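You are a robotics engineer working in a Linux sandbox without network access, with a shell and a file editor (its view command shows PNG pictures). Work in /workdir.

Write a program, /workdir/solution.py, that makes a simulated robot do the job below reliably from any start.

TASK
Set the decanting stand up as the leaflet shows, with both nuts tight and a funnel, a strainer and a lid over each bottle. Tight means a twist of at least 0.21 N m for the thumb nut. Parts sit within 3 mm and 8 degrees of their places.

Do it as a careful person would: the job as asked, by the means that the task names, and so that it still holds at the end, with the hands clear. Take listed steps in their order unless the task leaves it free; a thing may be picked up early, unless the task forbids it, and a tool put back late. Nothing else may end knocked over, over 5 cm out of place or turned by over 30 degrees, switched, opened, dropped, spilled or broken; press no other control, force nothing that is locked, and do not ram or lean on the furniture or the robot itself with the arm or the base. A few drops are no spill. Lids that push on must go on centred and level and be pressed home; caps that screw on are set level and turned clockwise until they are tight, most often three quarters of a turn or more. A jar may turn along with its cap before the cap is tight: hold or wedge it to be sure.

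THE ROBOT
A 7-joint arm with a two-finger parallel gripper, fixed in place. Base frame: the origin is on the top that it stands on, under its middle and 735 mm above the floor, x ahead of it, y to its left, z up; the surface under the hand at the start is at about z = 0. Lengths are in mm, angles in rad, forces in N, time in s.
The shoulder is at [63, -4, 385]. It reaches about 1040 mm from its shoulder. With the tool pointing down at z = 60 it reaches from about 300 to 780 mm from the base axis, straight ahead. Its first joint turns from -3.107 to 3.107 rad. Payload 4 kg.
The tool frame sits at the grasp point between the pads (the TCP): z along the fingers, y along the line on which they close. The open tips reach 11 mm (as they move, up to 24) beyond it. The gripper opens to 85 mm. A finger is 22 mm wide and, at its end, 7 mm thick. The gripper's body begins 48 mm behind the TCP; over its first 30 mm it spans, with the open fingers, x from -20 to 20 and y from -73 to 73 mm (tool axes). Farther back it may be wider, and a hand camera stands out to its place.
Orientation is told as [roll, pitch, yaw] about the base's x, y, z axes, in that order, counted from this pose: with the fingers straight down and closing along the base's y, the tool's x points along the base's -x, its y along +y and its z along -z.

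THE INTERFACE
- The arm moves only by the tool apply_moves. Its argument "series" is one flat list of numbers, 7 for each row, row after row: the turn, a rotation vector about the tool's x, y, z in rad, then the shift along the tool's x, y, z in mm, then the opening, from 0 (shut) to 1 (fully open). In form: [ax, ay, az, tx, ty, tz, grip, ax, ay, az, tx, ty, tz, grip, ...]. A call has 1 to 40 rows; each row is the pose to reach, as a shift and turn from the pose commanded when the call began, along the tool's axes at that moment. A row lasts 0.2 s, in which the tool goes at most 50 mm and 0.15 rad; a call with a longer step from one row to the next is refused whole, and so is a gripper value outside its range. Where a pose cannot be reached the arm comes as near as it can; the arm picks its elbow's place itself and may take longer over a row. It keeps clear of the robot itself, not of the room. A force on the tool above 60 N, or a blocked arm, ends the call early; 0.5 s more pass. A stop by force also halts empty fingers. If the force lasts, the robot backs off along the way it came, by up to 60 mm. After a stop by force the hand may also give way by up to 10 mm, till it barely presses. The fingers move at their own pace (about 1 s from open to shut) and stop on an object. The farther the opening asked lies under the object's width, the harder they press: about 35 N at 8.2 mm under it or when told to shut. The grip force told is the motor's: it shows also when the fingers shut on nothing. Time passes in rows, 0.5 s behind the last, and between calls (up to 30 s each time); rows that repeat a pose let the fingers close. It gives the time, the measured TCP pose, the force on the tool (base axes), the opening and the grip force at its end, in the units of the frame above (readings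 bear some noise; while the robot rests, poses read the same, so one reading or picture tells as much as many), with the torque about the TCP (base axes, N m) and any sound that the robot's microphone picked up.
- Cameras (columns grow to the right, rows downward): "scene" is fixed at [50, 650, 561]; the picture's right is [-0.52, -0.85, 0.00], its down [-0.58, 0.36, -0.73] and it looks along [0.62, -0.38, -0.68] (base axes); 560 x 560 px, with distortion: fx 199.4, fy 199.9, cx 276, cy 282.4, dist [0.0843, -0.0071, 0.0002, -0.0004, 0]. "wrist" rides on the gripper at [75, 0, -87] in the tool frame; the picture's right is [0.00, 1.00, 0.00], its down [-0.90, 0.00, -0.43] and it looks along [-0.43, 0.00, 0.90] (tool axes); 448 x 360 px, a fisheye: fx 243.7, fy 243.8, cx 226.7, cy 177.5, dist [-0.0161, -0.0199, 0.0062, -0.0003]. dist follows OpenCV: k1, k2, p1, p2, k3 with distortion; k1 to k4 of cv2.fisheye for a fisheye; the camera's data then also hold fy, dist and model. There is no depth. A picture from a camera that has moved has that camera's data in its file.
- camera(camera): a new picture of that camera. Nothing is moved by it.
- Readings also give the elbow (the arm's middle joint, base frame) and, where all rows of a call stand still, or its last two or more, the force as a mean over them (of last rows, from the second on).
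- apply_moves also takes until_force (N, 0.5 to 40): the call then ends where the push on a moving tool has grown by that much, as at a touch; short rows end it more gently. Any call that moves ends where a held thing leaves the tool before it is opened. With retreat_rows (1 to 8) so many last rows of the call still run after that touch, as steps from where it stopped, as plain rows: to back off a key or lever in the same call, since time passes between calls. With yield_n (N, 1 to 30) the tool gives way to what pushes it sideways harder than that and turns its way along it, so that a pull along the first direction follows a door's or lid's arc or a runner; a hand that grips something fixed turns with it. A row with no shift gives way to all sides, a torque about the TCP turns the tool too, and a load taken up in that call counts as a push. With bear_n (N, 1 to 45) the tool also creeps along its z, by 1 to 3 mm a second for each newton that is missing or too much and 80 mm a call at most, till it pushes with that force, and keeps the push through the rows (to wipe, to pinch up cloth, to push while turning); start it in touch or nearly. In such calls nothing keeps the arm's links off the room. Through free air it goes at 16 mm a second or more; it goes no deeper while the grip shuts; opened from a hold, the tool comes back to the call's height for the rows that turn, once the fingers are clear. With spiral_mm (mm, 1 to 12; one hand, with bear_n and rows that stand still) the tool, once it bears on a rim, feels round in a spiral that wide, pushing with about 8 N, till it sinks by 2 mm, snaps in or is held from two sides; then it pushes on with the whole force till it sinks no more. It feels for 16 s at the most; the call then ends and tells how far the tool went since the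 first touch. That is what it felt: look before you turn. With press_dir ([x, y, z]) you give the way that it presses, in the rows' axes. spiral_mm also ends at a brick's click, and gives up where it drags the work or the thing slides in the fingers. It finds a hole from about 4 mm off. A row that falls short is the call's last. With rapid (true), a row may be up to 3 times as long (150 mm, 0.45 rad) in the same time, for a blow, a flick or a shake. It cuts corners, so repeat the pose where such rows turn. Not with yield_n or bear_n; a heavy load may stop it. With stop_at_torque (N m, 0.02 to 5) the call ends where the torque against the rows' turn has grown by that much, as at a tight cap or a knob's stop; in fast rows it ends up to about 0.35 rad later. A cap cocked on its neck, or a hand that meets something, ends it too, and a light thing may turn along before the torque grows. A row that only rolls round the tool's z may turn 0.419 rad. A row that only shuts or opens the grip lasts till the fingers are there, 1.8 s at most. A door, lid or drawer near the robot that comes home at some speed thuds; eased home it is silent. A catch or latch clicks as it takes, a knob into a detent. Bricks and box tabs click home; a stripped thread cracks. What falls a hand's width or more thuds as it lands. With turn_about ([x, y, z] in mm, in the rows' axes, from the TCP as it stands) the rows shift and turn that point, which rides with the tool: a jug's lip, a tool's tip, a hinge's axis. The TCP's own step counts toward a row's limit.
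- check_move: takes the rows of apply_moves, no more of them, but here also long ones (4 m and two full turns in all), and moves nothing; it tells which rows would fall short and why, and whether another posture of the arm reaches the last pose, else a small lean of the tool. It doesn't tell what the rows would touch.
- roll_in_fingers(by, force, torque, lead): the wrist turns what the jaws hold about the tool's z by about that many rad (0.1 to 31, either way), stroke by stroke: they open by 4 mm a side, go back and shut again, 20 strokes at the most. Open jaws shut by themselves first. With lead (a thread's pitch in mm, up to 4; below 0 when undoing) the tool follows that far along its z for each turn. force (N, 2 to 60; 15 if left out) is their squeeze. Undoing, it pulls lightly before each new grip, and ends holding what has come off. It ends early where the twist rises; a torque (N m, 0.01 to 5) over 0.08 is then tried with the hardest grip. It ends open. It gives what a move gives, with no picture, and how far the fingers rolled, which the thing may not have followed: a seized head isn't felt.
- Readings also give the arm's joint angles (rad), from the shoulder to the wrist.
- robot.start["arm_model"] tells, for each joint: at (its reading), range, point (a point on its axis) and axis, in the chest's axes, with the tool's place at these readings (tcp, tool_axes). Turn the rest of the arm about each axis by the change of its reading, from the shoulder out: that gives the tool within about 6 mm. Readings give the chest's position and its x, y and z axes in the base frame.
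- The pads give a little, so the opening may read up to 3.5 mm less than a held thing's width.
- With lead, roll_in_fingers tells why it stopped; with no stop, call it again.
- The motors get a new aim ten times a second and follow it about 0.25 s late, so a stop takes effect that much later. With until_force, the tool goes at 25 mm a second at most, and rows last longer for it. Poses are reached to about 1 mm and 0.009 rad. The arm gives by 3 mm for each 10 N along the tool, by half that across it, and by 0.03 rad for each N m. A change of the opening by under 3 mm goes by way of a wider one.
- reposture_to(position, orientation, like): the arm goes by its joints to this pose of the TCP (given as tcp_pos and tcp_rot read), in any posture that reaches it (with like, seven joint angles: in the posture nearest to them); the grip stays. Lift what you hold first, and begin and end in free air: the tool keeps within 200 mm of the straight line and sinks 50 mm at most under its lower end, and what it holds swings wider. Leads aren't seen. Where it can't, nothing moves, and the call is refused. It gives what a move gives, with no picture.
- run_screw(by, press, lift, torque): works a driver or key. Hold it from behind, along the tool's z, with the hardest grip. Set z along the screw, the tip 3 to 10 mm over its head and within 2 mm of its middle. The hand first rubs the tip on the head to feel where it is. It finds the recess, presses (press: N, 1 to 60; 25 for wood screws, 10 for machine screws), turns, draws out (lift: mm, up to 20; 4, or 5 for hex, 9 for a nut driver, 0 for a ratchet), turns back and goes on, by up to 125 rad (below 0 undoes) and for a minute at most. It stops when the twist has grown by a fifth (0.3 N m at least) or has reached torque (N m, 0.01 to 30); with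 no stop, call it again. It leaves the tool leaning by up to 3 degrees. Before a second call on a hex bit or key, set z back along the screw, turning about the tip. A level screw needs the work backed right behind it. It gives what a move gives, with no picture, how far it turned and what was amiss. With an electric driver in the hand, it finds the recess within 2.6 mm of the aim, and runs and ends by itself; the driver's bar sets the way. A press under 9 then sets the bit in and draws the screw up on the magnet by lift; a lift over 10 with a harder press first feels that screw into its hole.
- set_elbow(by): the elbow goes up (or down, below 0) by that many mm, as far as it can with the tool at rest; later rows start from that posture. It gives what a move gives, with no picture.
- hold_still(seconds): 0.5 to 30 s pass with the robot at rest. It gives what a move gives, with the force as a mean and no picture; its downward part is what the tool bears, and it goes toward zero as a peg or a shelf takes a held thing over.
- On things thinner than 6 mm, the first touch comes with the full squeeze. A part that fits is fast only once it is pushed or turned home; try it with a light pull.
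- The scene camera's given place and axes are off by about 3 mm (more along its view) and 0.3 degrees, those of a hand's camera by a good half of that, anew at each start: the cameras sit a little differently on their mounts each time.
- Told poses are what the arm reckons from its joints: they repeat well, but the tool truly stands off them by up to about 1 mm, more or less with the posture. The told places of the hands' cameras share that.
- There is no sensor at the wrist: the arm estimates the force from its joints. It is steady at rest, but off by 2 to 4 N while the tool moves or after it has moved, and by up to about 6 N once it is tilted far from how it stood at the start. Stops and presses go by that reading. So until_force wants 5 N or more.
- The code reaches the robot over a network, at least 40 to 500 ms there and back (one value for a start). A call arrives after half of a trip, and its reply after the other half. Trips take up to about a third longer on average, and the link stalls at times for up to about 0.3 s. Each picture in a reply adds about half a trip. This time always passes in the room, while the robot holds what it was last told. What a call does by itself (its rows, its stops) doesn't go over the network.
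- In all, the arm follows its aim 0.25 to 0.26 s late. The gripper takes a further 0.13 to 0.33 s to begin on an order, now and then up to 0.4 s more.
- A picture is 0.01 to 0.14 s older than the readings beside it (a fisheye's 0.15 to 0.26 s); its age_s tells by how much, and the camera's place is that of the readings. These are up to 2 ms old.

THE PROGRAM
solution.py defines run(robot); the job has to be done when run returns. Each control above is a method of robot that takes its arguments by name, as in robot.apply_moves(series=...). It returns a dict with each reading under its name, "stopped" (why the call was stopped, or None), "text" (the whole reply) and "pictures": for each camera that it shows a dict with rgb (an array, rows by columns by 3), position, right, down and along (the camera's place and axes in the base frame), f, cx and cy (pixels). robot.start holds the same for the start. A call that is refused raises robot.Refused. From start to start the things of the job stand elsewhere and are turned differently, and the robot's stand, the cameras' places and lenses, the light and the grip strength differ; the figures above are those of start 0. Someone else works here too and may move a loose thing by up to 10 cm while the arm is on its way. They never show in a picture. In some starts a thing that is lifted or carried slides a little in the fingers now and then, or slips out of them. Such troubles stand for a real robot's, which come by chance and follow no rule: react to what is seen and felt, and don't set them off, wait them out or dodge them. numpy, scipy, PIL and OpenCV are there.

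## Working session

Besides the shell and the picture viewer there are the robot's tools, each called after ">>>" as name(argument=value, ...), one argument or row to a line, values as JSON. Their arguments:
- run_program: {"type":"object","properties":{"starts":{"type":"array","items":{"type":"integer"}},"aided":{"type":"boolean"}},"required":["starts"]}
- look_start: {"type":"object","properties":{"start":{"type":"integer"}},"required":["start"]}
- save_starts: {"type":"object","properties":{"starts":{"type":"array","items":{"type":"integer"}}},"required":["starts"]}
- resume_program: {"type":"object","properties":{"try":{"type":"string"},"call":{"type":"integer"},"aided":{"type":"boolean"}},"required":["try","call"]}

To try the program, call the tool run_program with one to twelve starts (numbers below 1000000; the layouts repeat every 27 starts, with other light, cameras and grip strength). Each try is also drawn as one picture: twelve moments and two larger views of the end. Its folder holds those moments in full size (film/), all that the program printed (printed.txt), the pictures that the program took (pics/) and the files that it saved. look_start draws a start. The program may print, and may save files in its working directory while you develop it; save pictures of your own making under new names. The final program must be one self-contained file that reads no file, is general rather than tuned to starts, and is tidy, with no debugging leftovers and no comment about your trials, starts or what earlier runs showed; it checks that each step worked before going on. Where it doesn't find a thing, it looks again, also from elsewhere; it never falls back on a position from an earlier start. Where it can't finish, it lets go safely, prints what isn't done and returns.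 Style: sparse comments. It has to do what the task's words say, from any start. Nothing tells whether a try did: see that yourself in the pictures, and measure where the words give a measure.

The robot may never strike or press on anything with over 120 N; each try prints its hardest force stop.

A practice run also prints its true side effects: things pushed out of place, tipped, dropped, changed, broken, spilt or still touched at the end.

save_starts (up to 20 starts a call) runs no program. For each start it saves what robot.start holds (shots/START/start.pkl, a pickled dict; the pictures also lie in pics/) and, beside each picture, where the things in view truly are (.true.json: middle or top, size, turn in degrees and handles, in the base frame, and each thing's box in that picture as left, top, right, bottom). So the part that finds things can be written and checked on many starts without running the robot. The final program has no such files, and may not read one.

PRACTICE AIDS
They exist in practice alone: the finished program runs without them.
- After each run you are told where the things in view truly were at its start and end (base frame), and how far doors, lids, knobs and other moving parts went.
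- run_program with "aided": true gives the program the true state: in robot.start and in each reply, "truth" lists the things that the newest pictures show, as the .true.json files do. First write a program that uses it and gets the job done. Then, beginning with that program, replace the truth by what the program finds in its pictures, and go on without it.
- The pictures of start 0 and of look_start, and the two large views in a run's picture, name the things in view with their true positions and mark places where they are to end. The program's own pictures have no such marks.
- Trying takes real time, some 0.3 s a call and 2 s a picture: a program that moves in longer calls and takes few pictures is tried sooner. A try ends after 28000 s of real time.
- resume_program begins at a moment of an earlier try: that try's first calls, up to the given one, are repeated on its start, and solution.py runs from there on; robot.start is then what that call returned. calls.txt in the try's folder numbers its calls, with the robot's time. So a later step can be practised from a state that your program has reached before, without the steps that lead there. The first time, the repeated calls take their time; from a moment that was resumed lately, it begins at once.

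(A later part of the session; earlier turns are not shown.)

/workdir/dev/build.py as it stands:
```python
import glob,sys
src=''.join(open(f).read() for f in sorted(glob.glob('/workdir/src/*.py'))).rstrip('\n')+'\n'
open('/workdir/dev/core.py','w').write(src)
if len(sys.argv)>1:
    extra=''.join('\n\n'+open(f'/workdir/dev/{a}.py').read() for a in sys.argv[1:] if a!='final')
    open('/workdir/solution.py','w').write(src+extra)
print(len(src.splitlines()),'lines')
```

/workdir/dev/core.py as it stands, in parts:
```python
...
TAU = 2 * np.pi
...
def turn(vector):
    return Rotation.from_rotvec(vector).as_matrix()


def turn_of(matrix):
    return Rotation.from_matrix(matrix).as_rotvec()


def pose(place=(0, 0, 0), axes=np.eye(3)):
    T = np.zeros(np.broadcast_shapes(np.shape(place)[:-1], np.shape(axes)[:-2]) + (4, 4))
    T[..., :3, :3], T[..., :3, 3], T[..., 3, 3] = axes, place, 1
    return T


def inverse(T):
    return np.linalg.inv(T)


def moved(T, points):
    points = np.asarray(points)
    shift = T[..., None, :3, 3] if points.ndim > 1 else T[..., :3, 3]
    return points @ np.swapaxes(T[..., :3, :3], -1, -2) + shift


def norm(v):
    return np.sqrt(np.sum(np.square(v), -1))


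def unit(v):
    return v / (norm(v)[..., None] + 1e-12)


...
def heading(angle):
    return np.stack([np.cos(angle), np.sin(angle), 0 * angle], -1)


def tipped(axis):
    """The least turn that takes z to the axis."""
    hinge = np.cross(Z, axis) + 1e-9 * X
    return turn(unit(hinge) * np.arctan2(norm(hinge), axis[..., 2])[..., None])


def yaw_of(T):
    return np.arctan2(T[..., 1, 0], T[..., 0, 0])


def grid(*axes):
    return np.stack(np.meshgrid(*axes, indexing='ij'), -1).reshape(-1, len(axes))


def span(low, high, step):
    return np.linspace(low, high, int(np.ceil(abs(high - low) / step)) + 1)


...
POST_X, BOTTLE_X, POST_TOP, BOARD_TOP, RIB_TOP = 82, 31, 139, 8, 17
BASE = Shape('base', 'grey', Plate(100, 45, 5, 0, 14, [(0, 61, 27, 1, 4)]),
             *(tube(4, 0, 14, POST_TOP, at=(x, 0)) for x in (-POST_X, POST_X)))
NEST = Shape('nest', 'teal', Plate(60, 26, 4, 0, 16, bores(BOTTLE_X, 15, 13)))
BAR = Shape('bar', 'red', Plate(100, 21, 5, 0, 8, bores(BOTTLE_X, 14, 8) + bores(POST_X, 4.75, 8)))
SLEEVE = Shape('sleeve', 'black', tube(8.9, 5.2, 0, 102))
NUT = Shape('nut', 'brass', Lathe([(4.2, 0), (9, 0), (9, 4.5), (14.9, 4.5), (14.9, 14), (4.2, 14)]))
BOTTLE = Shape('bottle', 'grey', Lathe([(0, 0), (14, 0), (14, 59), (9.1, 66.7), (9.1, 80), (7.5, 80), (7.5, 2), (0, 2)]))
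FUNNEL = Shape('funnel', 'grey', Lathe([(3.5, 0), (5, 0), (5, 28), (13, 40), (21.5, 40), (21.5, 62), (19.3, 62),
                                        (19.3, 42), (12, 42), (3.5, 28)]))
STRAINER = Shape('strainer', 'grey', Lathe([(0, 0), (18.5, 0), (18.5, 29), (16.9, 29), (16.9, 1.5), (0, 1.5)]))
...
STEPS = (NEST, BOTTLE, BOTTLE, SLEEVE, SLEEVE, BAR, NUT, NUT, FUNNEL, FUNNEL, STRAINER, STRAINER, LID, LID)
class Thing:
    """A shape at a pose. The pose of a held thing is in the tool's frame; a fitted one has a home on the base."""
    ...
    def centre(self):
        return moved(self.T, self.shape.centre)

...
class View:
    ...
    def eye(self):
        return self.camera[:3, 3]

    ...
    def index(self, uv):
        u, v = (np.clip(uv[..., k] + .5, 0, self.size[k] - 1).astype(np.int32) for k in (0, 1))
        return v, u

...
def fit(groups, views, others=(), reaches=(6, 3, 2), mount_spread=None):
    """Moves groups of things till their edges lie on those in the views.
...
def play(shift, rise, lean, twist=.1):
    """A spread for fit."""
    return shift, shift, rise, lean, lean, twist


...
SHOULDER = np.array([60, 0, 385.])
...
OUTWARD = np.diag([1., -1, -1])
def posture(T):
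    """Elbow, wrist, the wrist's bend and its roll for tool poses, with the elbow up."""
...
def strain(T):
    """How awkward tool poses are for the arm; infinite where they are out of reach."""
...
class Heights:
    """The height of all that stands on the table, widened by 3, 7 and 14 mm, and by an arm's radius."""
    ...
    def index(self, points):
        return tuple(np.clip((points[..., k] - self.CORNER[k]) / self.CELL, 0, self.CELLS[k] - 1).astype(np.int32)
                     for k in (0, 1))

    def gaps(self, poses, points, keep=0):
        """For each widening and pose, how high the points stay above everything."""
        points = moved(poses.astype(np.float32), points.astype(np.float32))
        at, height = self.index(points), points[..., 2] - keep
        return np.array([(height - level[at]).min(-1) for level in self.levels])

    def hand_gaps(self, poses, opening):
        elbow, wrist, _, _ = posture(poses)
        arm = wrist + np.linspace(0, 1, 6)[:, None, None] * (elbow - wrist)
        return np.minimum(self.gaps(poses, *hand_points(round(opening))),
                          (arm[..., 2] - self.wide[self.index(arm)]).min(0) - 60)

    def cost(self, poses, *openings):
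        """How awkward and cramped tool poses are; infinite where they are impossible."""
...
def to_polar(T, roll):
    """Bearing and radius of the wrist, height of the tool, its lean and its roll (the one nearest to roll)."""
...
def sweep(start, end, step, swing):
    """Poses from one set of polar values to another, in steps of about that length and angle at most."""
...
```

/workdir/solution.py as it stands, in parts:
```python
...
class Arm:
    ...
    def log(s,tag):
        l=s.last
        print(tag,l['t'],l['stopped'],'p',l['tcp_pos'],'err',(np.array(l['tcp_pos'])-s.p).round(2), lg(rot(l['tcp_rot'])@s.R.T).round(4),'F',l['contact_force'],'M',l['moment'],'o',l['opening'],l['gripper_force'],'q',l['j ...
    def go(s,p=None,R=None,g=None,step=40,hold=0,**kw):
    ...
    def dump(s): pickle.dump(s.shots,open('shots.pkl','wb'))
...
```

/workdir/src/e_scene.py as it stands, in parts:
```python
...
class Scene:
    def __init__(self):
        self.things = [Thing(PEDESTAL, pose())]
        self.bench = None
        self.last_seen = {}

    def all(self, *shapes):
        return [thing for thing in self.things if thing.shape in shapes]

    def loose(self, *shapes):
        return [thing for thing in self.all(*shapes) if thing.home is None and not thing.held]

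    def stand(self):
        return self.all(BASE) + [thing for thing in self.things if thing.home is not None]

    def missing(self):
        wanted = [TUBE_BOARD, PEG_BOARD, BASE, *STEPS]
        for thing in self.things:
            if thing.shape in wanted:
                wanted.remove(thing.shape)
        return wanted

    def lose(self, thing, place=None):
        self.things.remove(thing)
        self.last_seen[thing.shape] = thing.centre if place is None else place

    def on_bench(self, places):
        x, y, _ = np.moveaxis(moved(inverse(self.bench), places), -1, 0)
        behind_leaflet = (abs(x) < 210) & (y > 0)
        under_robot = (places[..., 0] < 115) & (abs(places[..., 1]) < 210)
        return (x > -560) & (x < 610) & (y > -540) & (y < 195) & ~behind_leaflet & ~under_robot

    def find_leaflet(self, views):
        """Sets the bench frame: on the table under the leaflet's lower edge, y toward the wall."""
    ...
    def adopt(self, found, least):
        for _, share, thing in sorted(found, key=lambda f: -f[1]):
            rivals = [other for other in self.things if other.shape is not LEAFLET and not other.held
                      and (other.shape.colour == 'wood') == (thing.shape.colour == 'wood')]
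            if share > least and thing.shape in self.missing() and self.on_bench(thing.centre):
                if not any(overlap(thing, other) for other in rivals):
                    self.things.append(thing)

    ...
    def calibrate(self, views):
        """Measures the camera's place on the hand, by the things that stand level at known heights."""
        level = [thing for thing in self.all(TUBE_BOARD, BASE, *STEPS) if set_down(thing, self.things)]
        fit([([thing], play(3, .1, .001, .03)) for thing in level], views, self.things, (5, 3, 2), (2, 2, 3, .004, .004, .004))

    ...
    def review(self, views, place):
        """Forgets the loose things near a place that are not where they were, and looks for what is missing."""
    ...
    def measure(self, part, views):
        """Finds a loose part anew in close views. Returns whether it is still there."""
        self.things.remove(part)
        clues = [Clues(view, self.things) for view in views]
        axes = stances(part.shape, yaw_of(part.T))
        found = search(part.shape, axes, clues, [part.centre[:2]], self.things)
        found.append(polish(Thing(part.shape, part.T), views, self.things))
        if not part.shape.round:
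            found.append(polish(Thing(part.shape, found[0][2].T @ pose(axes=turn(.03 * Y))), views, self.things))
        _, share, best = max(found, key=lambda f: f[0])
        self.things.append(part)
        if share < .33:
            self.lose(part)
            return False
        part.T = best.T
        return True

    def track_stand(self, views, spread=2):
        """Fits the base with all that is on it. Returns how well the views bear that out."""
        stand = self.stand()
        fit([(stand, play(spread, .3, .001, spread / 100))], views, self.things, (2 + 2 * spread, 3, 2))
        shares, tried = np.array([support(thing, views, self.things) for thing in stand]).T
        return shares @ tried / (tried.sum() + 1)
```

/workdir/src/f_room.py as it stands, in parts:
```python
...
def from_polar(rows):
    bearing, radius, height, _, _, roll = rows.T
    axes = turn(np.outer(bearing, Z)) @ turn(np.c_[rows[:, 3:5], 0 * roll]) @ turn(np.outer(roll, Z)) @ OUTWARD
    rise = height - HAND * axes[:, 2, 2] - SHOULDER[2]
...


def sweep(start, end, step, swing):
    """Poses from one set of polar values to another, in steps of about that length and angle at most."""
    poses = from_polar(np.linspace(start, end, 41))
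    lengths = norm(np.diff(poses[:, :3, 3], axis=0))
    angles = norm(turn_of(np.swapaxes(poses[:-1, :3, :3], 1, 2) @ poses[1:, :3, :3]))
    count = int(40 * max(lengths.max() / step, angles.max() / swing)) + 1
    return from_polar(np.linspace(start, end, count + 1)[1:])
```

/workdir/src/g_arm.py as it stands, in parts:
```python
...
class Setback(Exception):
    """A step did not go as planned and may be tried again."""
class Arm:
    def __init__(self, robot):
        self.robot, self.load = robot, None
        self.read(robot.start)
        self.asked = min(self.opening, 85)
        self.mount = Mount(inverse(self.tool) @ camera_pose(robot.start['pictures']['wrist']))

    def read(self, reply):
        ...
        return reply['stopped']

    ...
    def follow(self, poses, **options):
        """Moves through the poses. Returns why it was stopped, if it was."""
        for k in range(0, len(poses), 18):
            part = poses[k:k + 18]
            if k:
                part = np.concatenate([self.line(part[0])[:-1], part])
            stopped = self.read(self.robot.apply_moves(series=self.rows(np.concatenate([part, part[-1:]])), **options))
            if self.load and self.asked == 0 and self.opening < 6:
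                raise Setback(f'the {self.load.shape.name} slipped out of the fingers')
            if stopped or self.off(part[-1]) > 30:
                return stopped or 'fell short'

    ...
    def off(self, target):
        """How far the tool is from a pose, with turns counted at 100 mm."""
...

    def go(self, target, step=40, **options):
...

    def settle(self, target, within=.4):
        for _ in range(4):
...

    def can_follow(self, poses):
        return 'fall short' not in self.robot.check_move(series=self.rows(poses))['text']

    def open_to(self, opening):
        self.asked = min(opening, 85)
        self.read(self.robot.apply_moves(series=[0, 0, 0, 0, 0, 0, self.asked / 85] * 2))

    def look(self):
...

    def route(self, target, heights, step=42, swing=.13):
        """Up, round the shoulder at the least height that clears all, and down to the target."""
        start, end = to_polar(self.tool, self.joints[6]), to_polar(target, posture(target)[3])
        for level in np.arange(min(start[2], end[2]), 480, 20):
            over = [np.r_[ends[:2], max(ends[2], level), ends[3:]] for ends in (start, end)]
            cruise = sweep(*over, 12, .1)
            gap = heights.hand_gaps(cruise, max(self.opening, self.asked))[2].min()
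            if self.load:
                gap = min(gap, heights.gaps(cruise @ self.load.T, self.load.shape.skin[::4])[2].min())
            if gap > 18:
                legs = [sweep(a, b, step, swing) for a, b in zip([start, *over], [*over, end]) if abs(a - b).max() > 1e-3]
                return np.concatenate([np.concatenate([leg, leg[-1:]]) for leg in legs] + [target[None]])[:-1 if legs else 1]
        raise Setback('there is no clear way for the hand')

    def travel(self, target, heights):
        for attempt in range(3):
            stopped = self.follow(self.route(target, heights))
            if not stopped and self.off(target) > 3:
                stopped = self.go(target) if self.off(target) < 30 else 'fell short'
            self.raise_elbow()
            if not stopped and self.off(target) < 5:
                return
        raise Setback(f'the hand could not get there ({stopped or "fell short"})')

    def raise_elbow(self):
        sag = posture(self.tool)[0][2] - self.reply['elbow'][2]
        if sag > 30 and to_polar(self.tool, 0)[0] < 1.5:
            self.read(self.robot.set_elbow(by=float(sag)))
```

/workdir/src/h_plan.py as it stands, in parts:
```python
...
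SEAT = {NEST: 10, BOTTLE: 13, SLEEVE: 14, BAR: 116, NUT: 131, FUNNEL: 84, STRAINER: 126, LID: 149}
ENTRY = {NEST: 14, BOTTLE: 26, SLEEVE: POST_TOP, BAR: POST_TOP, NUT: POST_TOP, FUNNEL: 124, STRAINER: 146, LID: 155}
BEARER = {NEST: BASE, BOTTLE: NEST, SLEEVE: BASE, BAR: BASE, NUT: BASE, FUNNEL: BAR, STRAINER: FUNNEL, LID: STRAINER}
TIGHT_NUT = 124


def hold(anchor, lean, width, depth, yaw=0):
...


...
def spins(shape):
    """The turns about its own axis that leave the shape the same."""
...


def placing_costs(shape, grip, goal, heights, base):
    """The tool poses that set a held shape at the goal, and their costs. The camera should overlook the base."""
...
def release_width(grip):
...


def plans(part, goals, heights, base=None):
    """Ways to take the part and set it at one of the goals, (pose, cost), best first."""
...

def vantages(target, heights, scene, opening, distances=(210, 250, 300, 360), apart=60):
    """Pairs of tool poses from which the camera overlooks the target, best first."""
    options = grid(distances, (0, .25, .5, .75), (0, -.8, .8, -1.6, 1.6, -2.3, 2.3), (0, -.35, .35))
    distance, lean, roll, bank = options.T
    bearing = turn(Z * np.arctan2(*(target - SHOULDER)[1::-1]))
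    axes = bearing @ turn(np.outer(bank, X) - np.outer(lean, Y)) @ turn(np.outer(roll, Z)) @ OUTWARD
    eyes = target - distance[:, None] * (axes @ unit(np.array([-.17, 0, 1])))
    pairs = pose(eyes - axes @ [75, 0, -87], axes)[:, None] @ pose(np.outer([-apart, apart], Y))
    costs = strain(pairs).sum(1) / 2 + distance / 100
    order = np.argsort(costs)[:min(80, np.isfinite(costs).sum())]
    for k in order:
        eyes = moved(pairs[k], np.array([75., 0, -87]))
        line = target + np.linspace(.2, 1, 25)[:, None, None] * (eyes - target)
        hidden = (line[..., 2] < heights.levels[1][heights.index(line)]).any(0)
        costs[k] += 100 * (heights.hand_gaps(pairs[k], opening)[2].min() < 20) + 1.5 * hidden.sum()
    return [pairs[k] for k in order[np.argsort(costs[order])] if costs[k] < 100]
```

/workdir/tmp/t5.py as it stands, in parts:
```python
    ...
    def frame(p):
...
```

```bash
cd /workdir; cat > src/i_job.py <<'E'

# ---------------------------------------------------------------- the job

class Job:
    def __init__(self, robot):
        self.arm, self.scene = Arm(robot), Scene()
        self.grip = None

    # Looking

    def look_from(self, T):
        self.arm.travel(T, Heights(self.scene), exact=False)
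        return self.arm.look()

    def inspect(self, place, **options):
        """Two close views of a place."""
        pairs = vantages(place, Heights(self.scene), self.arm.opening, **options)
        if not pairs:
            raise Setback('there is no clear place to look from')
        return [self.look_from(T) for T in sorted(pairs[0], key=self.arm.off)]

    def scan(self, shift=0, height=350):
        """Views of the whole bench from above."""
        rows = (-280, -80) if not shift else (-380, -190, 0)
        spots = [(x + shift, y, 0) for k, x in enumerate(range(430, -400, -160)) for y in rows[::(-1) ** k]]
        spots = [spot for spot in moved(self.scene.bench, spots) if norm((spot - SHOULDER)[:2]) > 170]
        return [self.look_from(overhead(spot, height)) for spot in spots]

    def survey(self):
        arm, scene = self.arm, self.scene
        arm.go(pose(Z * (370 - arm.tool[2, 3])) @ arm.tool)
        facing, views = to_polar(arm.tool, 0)[0], []
        for offset in (.8, 0, -.8, -1.4, -.4, .4, 1.2):
            axes = turn(Z * min(facing + offset, 1.65)) @ OUTWARD
            views.append(self.look_from(pose(SHOULDER + axes @ [400, 0, 5], axes @ turn(.55 * Y))))
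            if len(views) > 2 and scene.find_leaflet(views):
                break
        else:
            raise Setback('the leaflet was not found')
        views += self.scan()
        scene.survey(views)
        self.confirm(views)
        if scene.missing():
            views += self.scan(shift=80, height=300)
            scene.survey(views)
            self.confirm(views)
        self.find(BASE)
        views = [self.inspect(scene.stand()[0].centre - 40 * Z, rolls=[roll], apart=0)[0] for roll in (-2.3, -.8, .8, 2.3)]
        scene.calibrate(views)

    def confirm(self, views):
        """Looks closely at doubtful finds, and takes the next best for those that prove wrong."""
        scene = self.scene
        for _ in range(8):
            doubtful = [thing for thing in scene.loose(BASE, *STEPS) if support(thing, views, scene.things)[0] < .5
                        and thing not in scene.confirmed]
            if not doubtful:
                return
            thing = doubtful[0]
            if not scene.measure(thing, self.inspect(thing.centre)):
                scene.ruled_out.append(thing)
                scene.find(views, least=.33)

    def find(self, shape):
        """Makes sure that a loose part of that shape is known: looks where it was last, then everywhere."""
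        scene = self.scene
        for attempt in range(3):
            if scene.loose(shape):
                return
            if attempt == 0 and shape in scene.last_seen:
                place = scene.last_seen[shape] * [1, 1, 0]
                views = self.inspect(place, distances=(300, 360), apart=90)
                scene.find(views, around=place, reach=260)
            elif attempt:
                views = self.scan(shift=80 * (attempt - 1), height=300)
                scene.find(views, least=.5)
                scene.find(views, least=.36)
        if not scene.loose(shape):
            raise Setback(f'no {shape.name} was found')

    def locate(self, shape):
        """A loose part of that shape, freshly measured, and the views of it."""
        for _ in range(4):
            self.find(shape)
            part = min(self.scene.loose(shape), key=lambda thing: norm(thing.centre - self.arm.tool[:3, 3]))
            place = part.centre
            views = self.inspect(place)
            present = self.scene.measure(part, views)
            self.scene.review(views, place)
            if present and part in self.scene.things:
                return part, views
        raise Setback(f'the {shape.name} could not be made out')

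    # Taking and setting down

    def homes(self, shape):
        """The free places of that shape, in the base's frame."""
        offset = 0 if shape in (NEST, BAR) else POST_X if shape in (SLEEVE, NUT) else BOTTLE_X
        taken = [thing.home[0, 3] for thing in self.scene.all(shape) if thing.home is not None]
        return [pose([x, 0, SEAT[shape]]) for x in sorted({-offset, offset}) if x not in taken]

    def bearer(self, shape, home):
        return min((thing for thing in self.scene.stand() if thing.shape is BEARER[shape]),
                   key=lambda thing: 0 if thing.home is None else abs(thing.home[0, 3] - home[0, 3]))

    def seat(self, shape, home):
        """The pose of a home, lined up with the part that bears it."""
        bearer = self.bearer(shape, home)
        T = bearer.T if bearer.home is None else bearer.T @ inverse(bearer.home)
        return pose([*(T @ home)[:2, 3], home[2, 3]], turn(Z * yaw_of(T)))

    def take(self, part, views, goals):
        """Picks the part up with a grip that suits one of the goals. Returns whether there is such a grip."""
        arm, scene = self.arm, self.scene
        heights, base = Heights(scene, [part]), scene.stand()[0]
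        for plan in plans(part, goals, heights, base)[:8]:
            self.grip, local = plan.grip, plan.spin @ plan.grip.T
            above = part.T @ local @ pose(-APPROACH * Z)
            if plan.cost < goals[0][1] + 9 and arm.can_reach([above, part.T @ local], heights):
                break
        else:
            return False
        arm.travel(above, Heights(scene))
        arm.open_to(self.grip.wide)
        view, before = arm.look(), Thing(part.shape, part.T)
        if support(part, [view], scene.things)[0] < .15:
            raise Setback(f'the {part.shape.name} is not where it was')
        level = part.tilt < .03
        fit([([part], play(1.5, .3, .002 if level else .03, .01))], [view, view] + views, scene.things, (3, 2))
        target = part.T @ local
        arm.settle(target @ pose(-28 * Z), 1)
        if arm.go(target, 4, until_force=8) and arm.off(target) > 2 or arm.settle(target, .8) > 2.5:
            arm.go(above)
            raise Setback(f'the fingers did not get round the {part.shape.name}')
        arm.open_to(0)
        if abs(arm.opening - self.grip.width + .7) > 3:
            arm.open_to(self.grip.wide)
            arm.go(above)
            raise Setback(f'the {part.shape.name} was not gripped as planned')
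        scene.last_seen[part.shape] = part.centre
        part.T, part.held, arm.load = squared(inverse(arm.tool) @ part.T, inverse(local)), True, part
        arm.go(pose(25 * Z) @ arm.tool, 8)
        return True

    def weigh_up(self, view):
        """Measures how the load sits in the fingers."""
        load, things = self.arm.load, self.scene.things
        others = [thing for thing in things if thing is not load]
        trials = []
        for shift, lean, reaches in ((0, 0, (4, 2, 2)), (1, 0, (9, 5, 3, 2)), (1, -.2, (9, 5, 3, 2)), (1, .2, (9, 5, 3, 2))):
            trial = Thing(load.shape, pose(axes=turn(Y * lean)) @ load.T, held=True)
            spread = (4, 1, 4, .02, .15, .03) if shift else (1.2, 1, .7, .005, .01, .015)
            fit([([trial], spread)], [view], others, reaches)
            trials.append((support(trial, [view], others)[0] - .07 * shift, trial.T))
        share, load.T = max(trials, key=lambda trial: trial[0])
        if share < .2:
            raise Setback(f'the {load.shape.name} has turned in the fingers')

    def carry(self, goal, clearance):
        """Brings the load that far above the goal."""
        arm, heights = self.arm, Heights(self.scene)
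        grip = self.grip._replace(T=inverse(arm.load.T))
        poses, costs = placing_costs(arm.load.shape, grip, goal, heights, self.scene.stand()[0])
        for k in np.argsort(costs)[:12:2 if arm.load.shape.round else 1]:
            above = pose(Z * clearance) @ poses[k]
            if np.isfinite(costs[k]) and arm.can_reach([above, poses[k]], heights):
                return arm.travel(above, heights)
        raise Setback(f'the {arm.load.shape.name} cannot be set down as it is held')

    def aim(self, goal):
        """The tool pose nearest to the present one that has the load at the goal."""
        load = self.arm.load
        turned = pose(np.zeros(3), turn(np.outer(np.arange(0, TAU, .002 if load.shape.round else np.pi), Z)))
        poses = goal @ turned @ inverse(load.T)
        return poses[np.sum(poses[:, :3, :3] * self.arm.tool[:3, :3], (1, 2)).argmax()]

    def release(self, goal, home=None):
        arm, load = self.arm, self.arm.load
        arm.load, load.T, load.held, load.home = None, goal, False, home
        arm.open_to(release_width(self.grip))
        arm.go(arm.tool @ pose(-APPROACH * Z), 14)
        arm.open_to(85)

    def set_aside(self):
        """Sets the load down on a free part of the table."""
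        arm, heights = self.arm, Heights(self.scene)
        self.weigh_up(arm.look())
        grip = self.grip._replace(T=inverse(arm.load.T))
        goals = spare_places(arm.load.shape, self.scene, heights)
        goal = min(goals, key=lambda g: g[1] + placing_costs(arm.load.shape, grip, g[0], heights, None)[1].min())[0]
        self.carry(goal, 30)
        self.weigh_up(arm.look())
        target = self.aim(goal)
        arm.settle(pose(8 * Z) @ target, 1)
        arm.go(pose(-2 * Z) @ target, 1, until_force=5)
        self.release(goal)

    # Fitting

    def align(self, home):
        """Measures the load against the stand. Returns the tool pose that seats it."""
        arm, scene = self.arm, self.scene
        view = arm.look()
        self.weigh_up(view)
        if scene.track_stand([view]) < .25:
            raise Setback('the stand is not where it was')
        bearer = self.bearer(arm.load.shape, home)
        if bearer.home is not None:
            fit([([bearer], play(.7, .2, .002, .005))], [view], scene.things, (2, 2))
        return self.aim(self.seat(arm.load.shape, home))

    def lower(self, target, depth):
        """Feels its way from above the entry to the seat. Returns how far above the seat it was stopped."""
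        arm = self.arm
        arm.settle(pose(Z * (depth + 6)) @ target)
        levels = np.r_[np.arange(depth + 5, depth - 6, -1.5), np.arange(depth - 8, 4, -5), np.arange(4, -4, -1.5)]
        for _ in range(3):
            gap = arm.tool[2, 3] - target[2, 3]
            ahead = np.unique(levels[(levels < gap - .5) & (levels > -4)])[::-1]
            if gap < 1 or not len(ahead):
                break
            arm.follow(pose(np.outer(ahead, Z)) @ target, until_force=7)
            if arm.tool[2, 3] - target[2, 3] > gap - 2:
                break
        return arm.tool[2, 3] - target[2, 3]

    def insert(self):
        arm, heights, shape = self.arm, Heights(self.scene), self.arm.load.shape
        base, grip, depth = self.scene.stand()[0], self.grip._replace(T=inverse(arm.load.T)), ENTRY[shape] - SEAT[shape]
        home = min(self.homes(shape), key=lambda T: placing_costs(shape, grip, self.seat(shape, T), heights, base)[1].min())
        self.carry(self.seat(shape, home), depth + HOVER)
        for attempt in range(5):
            target = self.align(home)
            above = pose(Z * (depth + HOVER)) @ target
            if arm.off(above) > 4:
                arm.settle(above, 1)
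                target = self.align(home)
            if self.lower(target, depth) < 2:
                return self.release(self.seat(shape, home), home)
            arm.go(above, 14)
        raise Setback(f'the {shape.name} does not go in')

    def check(self, part, views):
        """Takes a fitted part as loose again unless the views show it in its place."""
        others = [thing for thing in self.scene.things if thing is not part]
        fit([([part], play(1.5, .3, .005, .01))], views, others, (3, 2))
        if support(part, views, others)[0] < .25:
            part.home = None
            raise Setback(f'the {part.shape.name} is not seated')

    def install(self, shape):
        """Fits one part. Where no grip serves both to take and to fit it, it is first set down nearby."""
        for _ in range(3):
            part, views = self.locate(shape)
            if self.take(part, views, [(self.seat(shape, home), 0) for home in self.homes(shape)]):
                self.insert()
                self.check(part, [self.arm.look()])
                return part
            if not self.take(part, views, spare_places(shape, self.scene, Heights(self.scene, [part]))):
                break
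            self.set_aside()
        raise Setback(f'there is no way to grip the {shape.name}')

    def tighten(self, nut):
        arm, scene = self.arm, self.scene
        heights = Heights(scene, [nut])
        poses = nut.T @ spins(NUT) @ hold(9 * Z, 0, 30, 4)
        target = poses[heights.cost(poses, 40).argmin()]
        arm.travel(target @ pose(-APPROACH * Z), Heights(scene))
        arm.open_to(44)
        view = arm.look()
        scene.track_stand([view], 1)
        fit([([nut], play(1, .3, .002))], [view], scene.things, (3, 2))
        target[:2, 3] = nut.centre[:2]
        arm.settle(target @ pose(-20 * Z))
        arm.go(target, 4, until_force=8)
        arm.settle(target)
        for _ in range(5):
            arm.read(arm.robot.roll_in_fingers(by=31, force=15, torque=.35, lead=1.25))
            print(arm.reply['text'])
            if arm.reply['stopped'] or 'twist' in arm.reply['text']:
                break
        arm.asked = arm.opening
        arm.go(arm.tool @ pose(-APPROACH * Z), 14)
        arm.open_to(85)
        nut.home = pose([nut.home[0, 3], 0, TIGHT_NUT])
        nut.T = self.seat(NUT, nut.home)

    def recover(self):
        """Empties the hand and lifts it clear."""
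        arm, scene = self.arm, self.scene
        if arm.load and arm.opening > 6:
            try:
                self.set_aside()
            except Setback:
                pass
        if arm.load:
            scene.lose(arm.load, arm.tool[:3, 3])
            arm.load = None
        arm.open_to(85)

    def attempt(self, step, *arguments):
        for tries_left in range(5, -1, -1):
            try:
                return step(*arguments)
            except Setback as setback:
                print('Setback:', setback)
                self.recover()
                if not tries_left:
                    raise


def run(robot):
    job, done = Job(robot), 0
    try:
        job.survey()
        for shape in STEPS:
            part = job.attempt(job.install, shape)
            if shape is NUT:
                job.attempt(job.tighten, part)
            done += 1
        print('The stand is set up.')
    except Setback as setback:
        print(f'Stopped, as {setback}. Not done:', ', '.join(shape.name for shape in STEPS[done:]))
    job.arm.go(pose(Z * 60) @ job.arm.tool)
E
python3 - <<'E'
def sub(f,a,b,n=1):
    s=open(f).read(); assert a in s,(f,a); open(f,'w').write(s.replace(a,b) if n==0 else s.replace(a,b,n))
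f='/workdir/src/h_plan.py'
sub(f,"TIGHT_NUT = 124\n","TIGHT_NUT, APPROACH, HOVER = 124, 55, 28\n")
sub(f,"""def vantages(target, heights, scene, opening, distances=(210, 250, 300, 360), apart=60):""",'''def squared(measured, planned):
    """A part's pose in the tool's frame once the closing fingers have centred it."""
    T = planned.copy()
    T[[0, 2], 3] += (moved(measured, inverse(planned)[:3, 3]))[[0, 2]]
    return T


def spare_places(shape, scene, heights):
    """Poses on free parts of the table, within easy reach, and their costs."""
    spots = grid(np.arange(-100, 700, 20.), np.arange(-500, 600, 20.), [0])
    spots = spots[scene.on_bench(spots) & (abs(norm((spots - SHOULDER)[:, :2]) - 450) < 110)]
    room = np.full(len(spots), 0.)
    for radius in range(10, 140, 10):
        around = spots[:, None] + radius * heading(span(0, TAU, 10 / radius))
        free = (heights.levels[1][heights.index(around)] <= (0 if radius < shape.radius + 15 else radius / 2)).all(1)
        room += 10 * (free & (room == radius - 10) & scene.on_bench(around).all(1))
    merit = room - abs(norm((spots - SHOULDER)[:, :2]) - 480) / 6 - norm(spots - scene.stand()[0].centre) / 20
    goals = []
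    for _ in range(3):
        spot = spots[merit.argmax()]
        merit[norm(spots - spot) < 120] = -np.inf
        inward = unit((SHOULDER - spot) * [1, 1, 0])
        goals.append((pose(spot, turn(Z * np.arctan2(inward[0], -inward[1]))), 0))
        if shape in LYING:
            axes = tipped(inward * np.sin(LYING[shape]) + Z * np.cos(LYING[shape]))
            low = (shape.skin - shape.centre) @ axes[2]
            goals.append((pose(spot - Z * low.min() - axes @ shape.centre, axes), 4))
    return goals


def overhead(spot, height):
    """The tool pose from which the camera looks down on a spot, leaning out to far ones."""
    way = (spot - SHOULDER) * [1, 1, 0]
    axes = turn(Z * np.arctan2(way[1], way[0])) @ OUTWARD @ turn(Y * (np.clip((norm(way) - 560) / 650, 0, .6) + .1))
    ray = axes @ [-.2, 0, 1]
    place = spot + ray * height / ray[2] - axes @ [75, 0, -87]
    return pose(place + unit(way) * max(240 - (place - SHOULDER) @ unit(way), 0), axes)


def vantages(target, heights, opening, distances=(210, 250, 300, 360), rolls=(0, -.8, .8, -1.6, 1.6, -2.3, 2.3), apart=60):''')
sub(f,"(0, -.8, .8, -1.6, 1.6, -2.3, 2.3), (0, -.35, .35))","rolls, (0, -.35, .35))")
sub(f,"np.outer([-apart, apart], Y)","np.outer(np.unique([-apart, apart]), Y)")
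sub(f,"strain(pairs).sum(1) / 2","strain(pairs).mean(1)")
sub(f,"TIGHT_NUT, APP","LYING = {BOTTLE: np.pi / 2, SLEEVE: np.pi / 2, STRAINER: np.pi / 2, NUT: np.pi / 2, FUNNEL: 1.2}\nTIGHT_NUT, APP")
f='/workdir/src/e_scene.py'
sub(f,"        self.last_seen = {}\n","        self.last_seen, self.confirmed, self.ruled_out = {}, [], []\n")
sub(f,"""            if share > least and""","""            rivals += [other for other in self.ruled_out if other.shape is thing.shape]
            if share > least and""")
sub(f,"        part.T = best.T\n","        part.T = best.T\n        self.confirmed.append(part)\n")
f='/workdir/src/g_arm.py'
s=open(f).read()
s=s[:s.index('    def route(')]+'''    def route(self, target, heights, step=42, swing=.13):
        """Up, round the shoulder at the least height that clears all, and down to the target."""
        start, end = to_polar(self.tool, self.joints[6]), to_polar(target, posture(target)[3])
        far = norm((target - self.tool)[:2, 3]) > 160
        for level in np.arange(min(start[2], end[2]), 520, 20):
            over = [np.r_[ends[:2], max(ends[2], level), ends[3:]] for ends in (start, end)]
            cruise = sweep(*over, 12, .1)
            gap = heights.hand_gaps(cruise, max(self.opening, self.asked))[2].min()
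            lowest = cruise[:, 2, 3].min() - 24
            if self.load:
                gap = min(gap, heights.gaps(cruise @ self.load.T, self.load.shape.skin[::4])[2].min())
                lowest = min(lowest, moved(cruise @ self.load.T, self.load.shape.skin[::4])[..., 2].min())
            if gap > 15 and (lowest > 120 or not far):
                legs = [sweep(a, b, step, swing) for a, b in zip([start, *over], [*over, end]) if abs(a - b).max() > 1e-3]
                return np.concatenate([np.concatenate([leg, leg[-1:]]) for leg in legs] + [target[None]])[:-1 if legs else 1]
        raise Setback('there is no clear way for the hand')

    def can_reach(self, poses, heights):
        """Whether the arm can get to the first pose and on through the others."""
        rows = self.rows(np.concatenate([self.route(poses[0], heights, 130, .4), poses]))
        try:
            return 'fall short' not in self.robot.check_move(series=rows)['text']
        except self.robot.Refused:
            return True

    def travel(self, target, heights, exact=True):
        for _ in range(3):
            stopped = self.follow(self.route(target, heights))
            if not stopped and self.off(target) > 3:
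                stopped = self.go(target)
            self.raise_elbow()
            if self.off(target) < 5 or not exact and self.off(target) < 60:
                return
        if exact:
            raise Setback(f'the hand could not get there ({stopped or "fell short"})')

    def raise_elbow(self):
        sag = posture(self.tool)[0][2] - self.reply['elbow'][2]
        if sag > 30 and to_polar(self.tool, 0)[0] < 1.5:
            self.read(self.robot.set_elbow(by=float(sag)))
'''
a=s.index('    def can_follow'); b=s.index('    def open_to'); s=s[:a]+s[b:]
s=s.replace("range(0, len(poses), 18)","range(0, len(poses), 30)").replace("poses[k:k + 18]","poses[k:k + 30]")
open(f,'w').write(s)
E
cat > dev/hook.py <<'E'
import pickle as _pk, time as _tm, sys as _sys, traceback as _tb, os as _os
np.set_printoptions(precision=1, suppress=True, linewidth=200)
_LOG = open('log.txt', 'a', buffering=1); _T0 = _tm.time(); _S = dict(job=None, n=0, calls=0)
_os.makedirs('v', exist_ok=True)
_print = print
def log(*a):
    j = _S['job']
    _print(f"[{_tm.time()-_T0:4.0f} c{_S['calls']} t{j.arm.reply['t'] if j and 't' in j.arm.reply else 0:.0f}]", *a, file=_LOG)
def print(*a):
    log('PRINT', *a); _print(*[str(x)[:150] for x in a])
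def _name(sh): return next(k for k, v in globals().items() if v is sh and k.isupper())
def _state(j): return dict(things=[(_name(t.shape), t.T.copy(), t.held, t.home) for t in j.scene.things], bench=j.scene.bench, mount=j.arm.mount.T, told=j.arm.mount.told)
def _d(x):
    if isinstance(x, Thing): return f"{x.shape.name}@{x.centre}" + (f"T{np.degrees(x.tilt):.0f}" if x.tilt > .02 and not x.held else '')
    if isinstance(x, Shape): return x.name
    if isinstance(x, np.ndarray) and x.shape == (4, 4): return f"{x[:3,3]}t{np.degrees(np.arccos(min(abs(x[2,2]),1))):.0f}"
    if isinstance(x, View): return f'v{x.n}'
    if isinstance(x, (list, tuple)): return '[' + ' '.join(_d(y) for y in x[:3]) + ('..]' if len(x) > 3 else ']')
    if isinstance(x, float): return f'{x:.2f}'
    return '' if isinstance(x, Heights) else str(x)
def _trace(cls, name, after=None):
    f = getattr(cls, name)
    def g(s, *a, **k):
        args = ' '.join(_d(x) for x in a)
        try: r = f(s, *a, **k)
        except Setback as e: log(name, args, 'SETBACK', e); raise
        log(name, args, '->', _d(r), after(s, *a) if after else ''); return r
    setattr(cls, name, g)
class _Rob:
    def __init__(s, r): s.r, s.start, s.Refused = r, r.start, r.Refused
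    def __getattr__(s, k):
        f = getattr(s.r, k)
        def g(**kw):
            _S['calls'] += 1; r = f(**kw)
            if k == 'camera': _S['pic'] = r
            elif k == 'check_move':
                if 'fall short' in r['text']: log('check_move', r['text'][:260].replace('\n', ' '))
            elif r.get('stopped') or k != 'apply_moves': log(k, r.get('stopped'), r['tcp_pos'], 'F', r['contact_force'])
            return r
        return g
_look = Arm.look
def _look2(s):
    v = _look(s); v.n = _S['n']; _S['n'] += 1; r = _S['pic']
    _pk.dump(dict(pic=r['pictures']['wrist'], opening=s.opening, truth=r.get('truth'), call=_S['calls'], **_state(_S['job'])), open(f'v/{v.n}.pkl', 'wb')); return v
Arm.look = _look2
_init = Job.__init__
def _init2(s, robot): _init(s, _Rob(robot)); _S['job'] = s
Job.__init__ = _init2
_sup = support
def support(*a):
    r = _sup(*a); _S['sup'] = r; return r
_trace(Job, 'survey', lambda s: ' '.join(_d(t) for t in s.scene.things[1:]) + f" mount {(s.arm.mount.T-s.arm.mount.told)[:3,3]}")
_trace(Scene, 'survey', lambda s, v: ' '.join(_d(t) for t in s.things[1:]))
_trace(Scene, 'measure', lambda s, p, v: _d(p) + f' {support(p, v, s.things)[0]:.2f}')
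_trace(Scene, 'lose'); _trace(Scene, 'track_stand', lambda s, *a: f'{s.stand()[0].T[:3,3]} {np.degrees(yaw_of(s.stand()[0].T)):.1f}')
_trace(Job, 'take', lambda s, *a: f"tool {_d(s.arm.tool)} o{s.arm.opening} lean{np.degrees(np.arccos(-s.grip.T[2,2])) if s.grip else 0:.0f} q{s.arm.joints}")
_trace(Job, 'weigh_up', lambda s, v: f'{_d(s.arm.load.T)} {support(s.arm.load, [v], s.scene.things)[0]:.2f}')
_trace(Job, 'align', lambda s, h: _d(s.arm.tool))
_trace(Job, 'lower', lambda s, t, d: f"err {(s.arm.tool-t)[:3,3]} F{s.arm.reply['contact_force']}")
_trace(Job, 'check', lambda s, p, v: _d(p) + f" {_S['sup'][0]:.2f}")
for _n in ('set_aside', 'tighten', 'recover', 'install'): _trace(Job, _n)
_trav = Arm.travel
def _trav2(s, target, h, **k):
    try: _trav(s, target, h, **k)
    finally:
        if s.off(target) > 5: log('travel short', _d(target), _d(s.tool), round(s.off(target)), s.joints)
Arm.travel = _trav2
_run = run
def run(robot):
    try: _run(robot)
    except Exception: log(_tb.format_exc()); raise
    finally:
        import resource; log('END cpu', round(_tm.process_time()), 'MB', resource.getrusage(0).ru_maxrss // 1000)
E
python3 dev/build.py hook; python3 -c "import ast;ast.parse(open('solution.py').read())"; python3 - <<'E'
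import pickle
d=pickle.load(open('/workdir/shots/4/start.pkl','rb')); print(d.keys())
E
```

```text
1481 lines
dict_keys(['stopped', 'text', 't', 'tcp_pos', 'tcp_rot', 'contact_force', 'moment', 'opening', 'gripper_force', 'joint angles', 'elbow', 'chest position', 'chest axes', 'pictures', 'arm_model'])
```

>>> run_program(
  starts=[4],
  aided=true,
)

```text
start 4: the program ran to its end; ended at 34 s after 24 calls; force stops 0; side effects: none; picture: runs/011_start4/film.png
truly, at the start (base frame, mm): steel stand base middle [284.0, 297.0, 70.0], turned -3.0 degrees; bottle nest middle [80.0, 252.0, 16.0], turned 0.0 degrees; funnel bar middle [35.0, 335.0, 21.0], turned 0.0 degrees; spacer sleeve middle [110.0, 412.0, 59.0], turned 0.0 degrees; open frosted bottle middle [646.0, 231.0, 48.0], turned 48.0 degrees; cup funnel middle [551.0, 597.0, 31.0], turned 157.0 degrees; strainer cup middle [727.0, 215.0, 15.0], turned 86.0 degrees; dust lid middle [266.0, 407.0, 11.0], turned 106.0 degrees; spacer sleeve middle [50.0, 412.0, 59.0], turned 0.0 degrees; open frosted bottle middle [606.0, 376.0, 48.0], turned -71.0 degrees; cup funnel middle [542.0, 248.0, 39.0], turned 21.0 degrees; strainer cup middle [661.0, 138.0, 15.0], turned -2.0 degrees; dust lid middle [349.0, 175.0, 11.0], turned -85.0 degrees; thumb nut middle [254.0, 203.0, 7.0], turned -93.0 degrees; thumb nut middle [-59.0, 496.0, 7.0], turned 99.0 degrees; second decanting stand parts board middle [545.0, 330.0, 25.0], turned 0.0 degrees
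truly, at the end (base frame, mm): steel stand base middle [284.0, 297.0, 70.0], turned -3.0 degrees; bottle nest middle [80.0, 252.0, 16.0], turned 0.0 degrees; funnel bar middle [35.0, 335.0, 21.0], turned 0.0 degrees; spacer sleeve middle [110.0, 412.0, 59.0], turned 0.0 degrees; open frosted bottle middle [646.0, 231.0, 48.0], turned 48.0 degrees; cup funnel middle [551.0, 597.0, 31.0], turned 157.0 degrees; strainer cup middle [727.0, 215.0, 15.0], turned 86.0 degrees; dust lid middle [266.0, 407.0, 11.0], turned 106.0 degrees; spacer sleeve middle [50.0, 412.0, 59.0], turned 0.0 degrees; open frosted bottle middle [606.0, 376.0, 48.0], turned -71.0 degrees; cup funnel middle [542.0, 248.0, 39.0], turned 21.0 degrees; strainer cup middle [661.0, 138.0, 15.0], turned -2.0 degrees; dust lid middle [349.0, 175.0, 11.0], turned -85.0 degrees; thumb nut middle [254.0, 203.0, 7.0], turned -93.0 degrees; thumb nut middle [-59.0, 496.0, 7.0], turned 99.0 degrees; first decanting stand parts board middle [35.0, 330.0, 12.0], turned 0.0 degrees
Stopped, as there is no clear way for the hand. Not done: nest, bottle, bottle, sleeve, sleeve, bar, nut, nut, funnel, funnel, strainer, strainer, lid, lid
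```

```bash
cd /workdir; cat runs/011_start4/log.txt; tail -5 runs/011_start4/calls.txt
```

```text
[  34 c23 t33] travel short [ 23.7 237.2 255.9]t6 [190.4 201.8 255.8]t6 185 [0.895, 0.023, -0.093, 2.424, -0.003, 0.595, 0.01]
[  34 c23 t33] survey  SETBACK there is no clear way for the hand
[  34 c23 t33] PRINT Stopped, as there is no clear way for the hand. Not done: nest, bottle, bottle, sleeve, sleeve, bar, nut, nut, funnel, funnel, strainer, strainer, lid, lid
[  35 c24 t34] END cpu 4 MB 238
20 30.3 s apply_moves
21 30.4 s camera
22 32.7 s apply_moves
23 32.9 s camera
24 34.4 s apply_moves
```

```bash
cd /workdir; python3 - <<'E'
def sub(f,a,b,n=1):
    s=open(f).read(); assert a in s,(f,a); open(f,'w').write(s.replace(a,b) if n==0 else s.replace(a,b,n))
f='/workdir/src/f_room.py'
s=open(f).read()
s=s[:s.index('def sweep(')]+'''def sweep(start, end, step, swing, bulge=0):
    """Poses from one set of polar values to another, in steps of about that length and angle at most."""
    def between(count):
        shares = np.linspace(0, 1, count + 1)[:, None]
        return from_polar(start + shares * (end - start) + 4 * bulge * shares * (1 - shares) * np.eye(6)[1])

    poses = between(40)
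    lengths = norm(np.diff(poses[:, :3, 3], axis=0))
    angles = norm(turn_of(np.swapaxes(poses[:-1, :3, :3], 1, 2) @ poses[1:, :3, :3]))
    return between(int(40 * max(lengths.max() / step, angles.max() / swing)) + 1)[1:]

'''
open(f,'w').write(s)
f='/workdir/src/g_arm.py'
s=open(f).read()
a=s.index('    def route('); b=s.index('    def can_reach')
s=s[:a]+'''    def clearance(self, poses, heights):
        """How far the hand and its load stay above all near them, and above the table."""
        gaps, lowest = heights.hand_gaps(poses, max(self.opening, self.asked)), poses[:, 2, 3].min() - 24
        if self.load:
            gaps = np.minimum(gaps, heights.gaps(poses @ self.load.T, self.load.shape.skin[::4]))
            lowest = min(lowest, moved(poses @ self.load.T, self.load.shape.skin[::4])[..., 2].min())
        return gaps, lowest

    def route(self, target, heights, step=42, swing=.13):
        """Up, round the shoulder at the least height that clears all, and down to the target."""
        start, end = to_polar(self.tool, self.joints[6]), to_polar(target, posture(target)[3])
        far, best = norm((target - self.tool)[:2, 3]) > 160, (np.inf,)
        for level, bulge in itertools.product(np.arange(min(start[2], end[2]), 500, 20), (0, 80)):
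            over = [np.r_[ends[:2], max(ends[2], level), ends[3:]] for ends in (start, end)]
            gaps, lowest = self.clearance(sweep(*over, 14, .12, bulge), heights)
            faults = (gaps < 15).sum(1) @ [20, 3, 1] + 5 * (far and lowest < 120)
            if faults < best[0]:
                best = faults, over, bulge
            if not faults:
                break
        _, over, bulge = best
        legs = [sweep(a, b, step, swing, c) for a, b, c in zip([start, *over], [*over, end], (0, bulge, 0))
                if abs(a - b).max() > 1e-3]
        return np.concatenate([np.concatenate([leg, leg[-1:]]) for leg in legs] + [target[None]])[:-1 if legs else 1]

'''+s[b:]
open(f,'w').write(s)
E
cat > dev/probe.py <<'E'
def run(robot):
    import pickle
    arm = Arm(robot); S = Scene(); H = Heights(S); rng = np.random.default_rng(1); out = []
    arm.travel(pose([150, 380, 250], turn(Z * 1.3) @ OUTWARD), H); arm.open_to(55)
    n = 0
    while n < 330:
        p = np.array([rng.uniform(-160, 260), rng.uniform(60, 480), rng.choice([25, 25, 100, 200])])
        T = pose(p, turn(rng.normal(0, .15, 3) * [1, 1, 0]) @ turn(Z * rng.uniform(-np.pi, np.pi)) @ OUTWARD)
        _, w, b, r = posture(T); g = H.hand_gaps(T[None], 55)[:, 0]
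        if g[0] < -15 or abs(r) > 2.9 or norm((w - SHOULDER)[:2]) < 120 or (min(abs(p[1] - 216), abs(p[0] - 120)) > 110 and p[0] > 0): continue
        n += 1
        rows = arm.rows(np.concatenate([arm.route(pose(Z * 55) @ T, H, 130, .4), [T]]))
        try: t = robot.check_move(series=rows)['text']
        except robot.Refused as e: t = 'REF ' + str(e)
        out.append((T, t, len(rows) // 7))
    pickle.dump(out, open('probe.pkl', 'wb'))
E
python3 dev/build.py probe
```

```text
1492 lines
```

>>> run_program(
  starts=[4],
  aided=true,
)

```text
start 4: the program ran to its end; ended at 73 s after 332 calls; force stops 0; side effects: none; picture: runs/012_start4/film.png
truly, at the start (base frame, mm): steel stand base middle [284.0, 297.0, 70.0], turned -3.0 degrees; bottle nest middle [80.0, 252.0, 16.0], turned 0.0 degrees; funnel bar middle [35.0, 335.0, 21.0], turned 0.0 degrees; spacer sleeve middle [110.0, 412.0, 59.0], turned 0.0 degrees; open frosted bottle middle [646.0, 231.0, 48.0], turned 48.0 degrees; cup funnel middle [551.0, 597.0, 31.0], turned 157.0 degrees; strainer cup middle [727.0, 215.0, 15.0], turned 86.0 degrees; dust lid middle [266.0, 407.0, 11.0], turned 106.0 degrees; spacer sleeve middle [50.0, 412.0, 59.0], turned 0.0 degrees; open frosted bottle middle [606.0, 376.0, 48.0], turned -71.0 degrees; cup funnel middle [542.0, 248.0, 39.0], turned 21.0 degrees; strainer cup middle [661.0, 138.0, 15.0], turned -2.0 degrees; dust lid middle [349.0, 175.0, 11.0], turned -85.0 degrees; thumb nut middle [254.0, 203.0, 7.0], turned -93.0 degrees; thumb nut middle [-59.0, 496.0, 7.0], turned 99.0 degrees; second decanting stand parts board middle [545.0, 330.0, 25.0], turned 0.0 degrees
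truly, at the end (base frame, mm): steel stand base middle [284.0, 297.0, 70.0], turned -3.0 degrees; bottle nest middle [80.0, 252.0, 16.0], turned 0.0 degrees; funnel bar middle [35.0, 335.0, 21.0], turned 0.0 degrees; spacer sleeve middle [110.0, 412.0, 59.0], turned 0.0 degrees; open frosted bottle middle [646.0, 231.0, 48.0], turned 48.0 degrees; cup funnel middle [551.0, 597.0, 31.0], turned 157.0 degrees; strainer cup middle [727.0, 215.0, 15.0], turned 86.0 degrees; dust lid middle [266.0, 407.0, 11.0], turned 106.0 degrees; spacer sleeve middle [50.0, 412.0, 59.0], turned 0.0 degrees; open frosted bottle middle [606.0, 376.0, 48.0], turned -71.0 degrees; cup funnel middle [542.0, 248.0, 39.0], turned 21.0 degrees; strainer cup middle [661.0, 138.0, 15.0], turned -2.0 degrees; dust lid middle [349.0, 175.0, 11.0], turned -85.0 degrees; thumb nut middle [254.0, 203.0, 7.0], turned -93.0 degrees; thumb nut middle [-59.0, 496.0, 7.0], turned 99.0 degrees; decanting stand leaflet middle [239.0, 574.0, 133.0], turned 0.0 degrees
```

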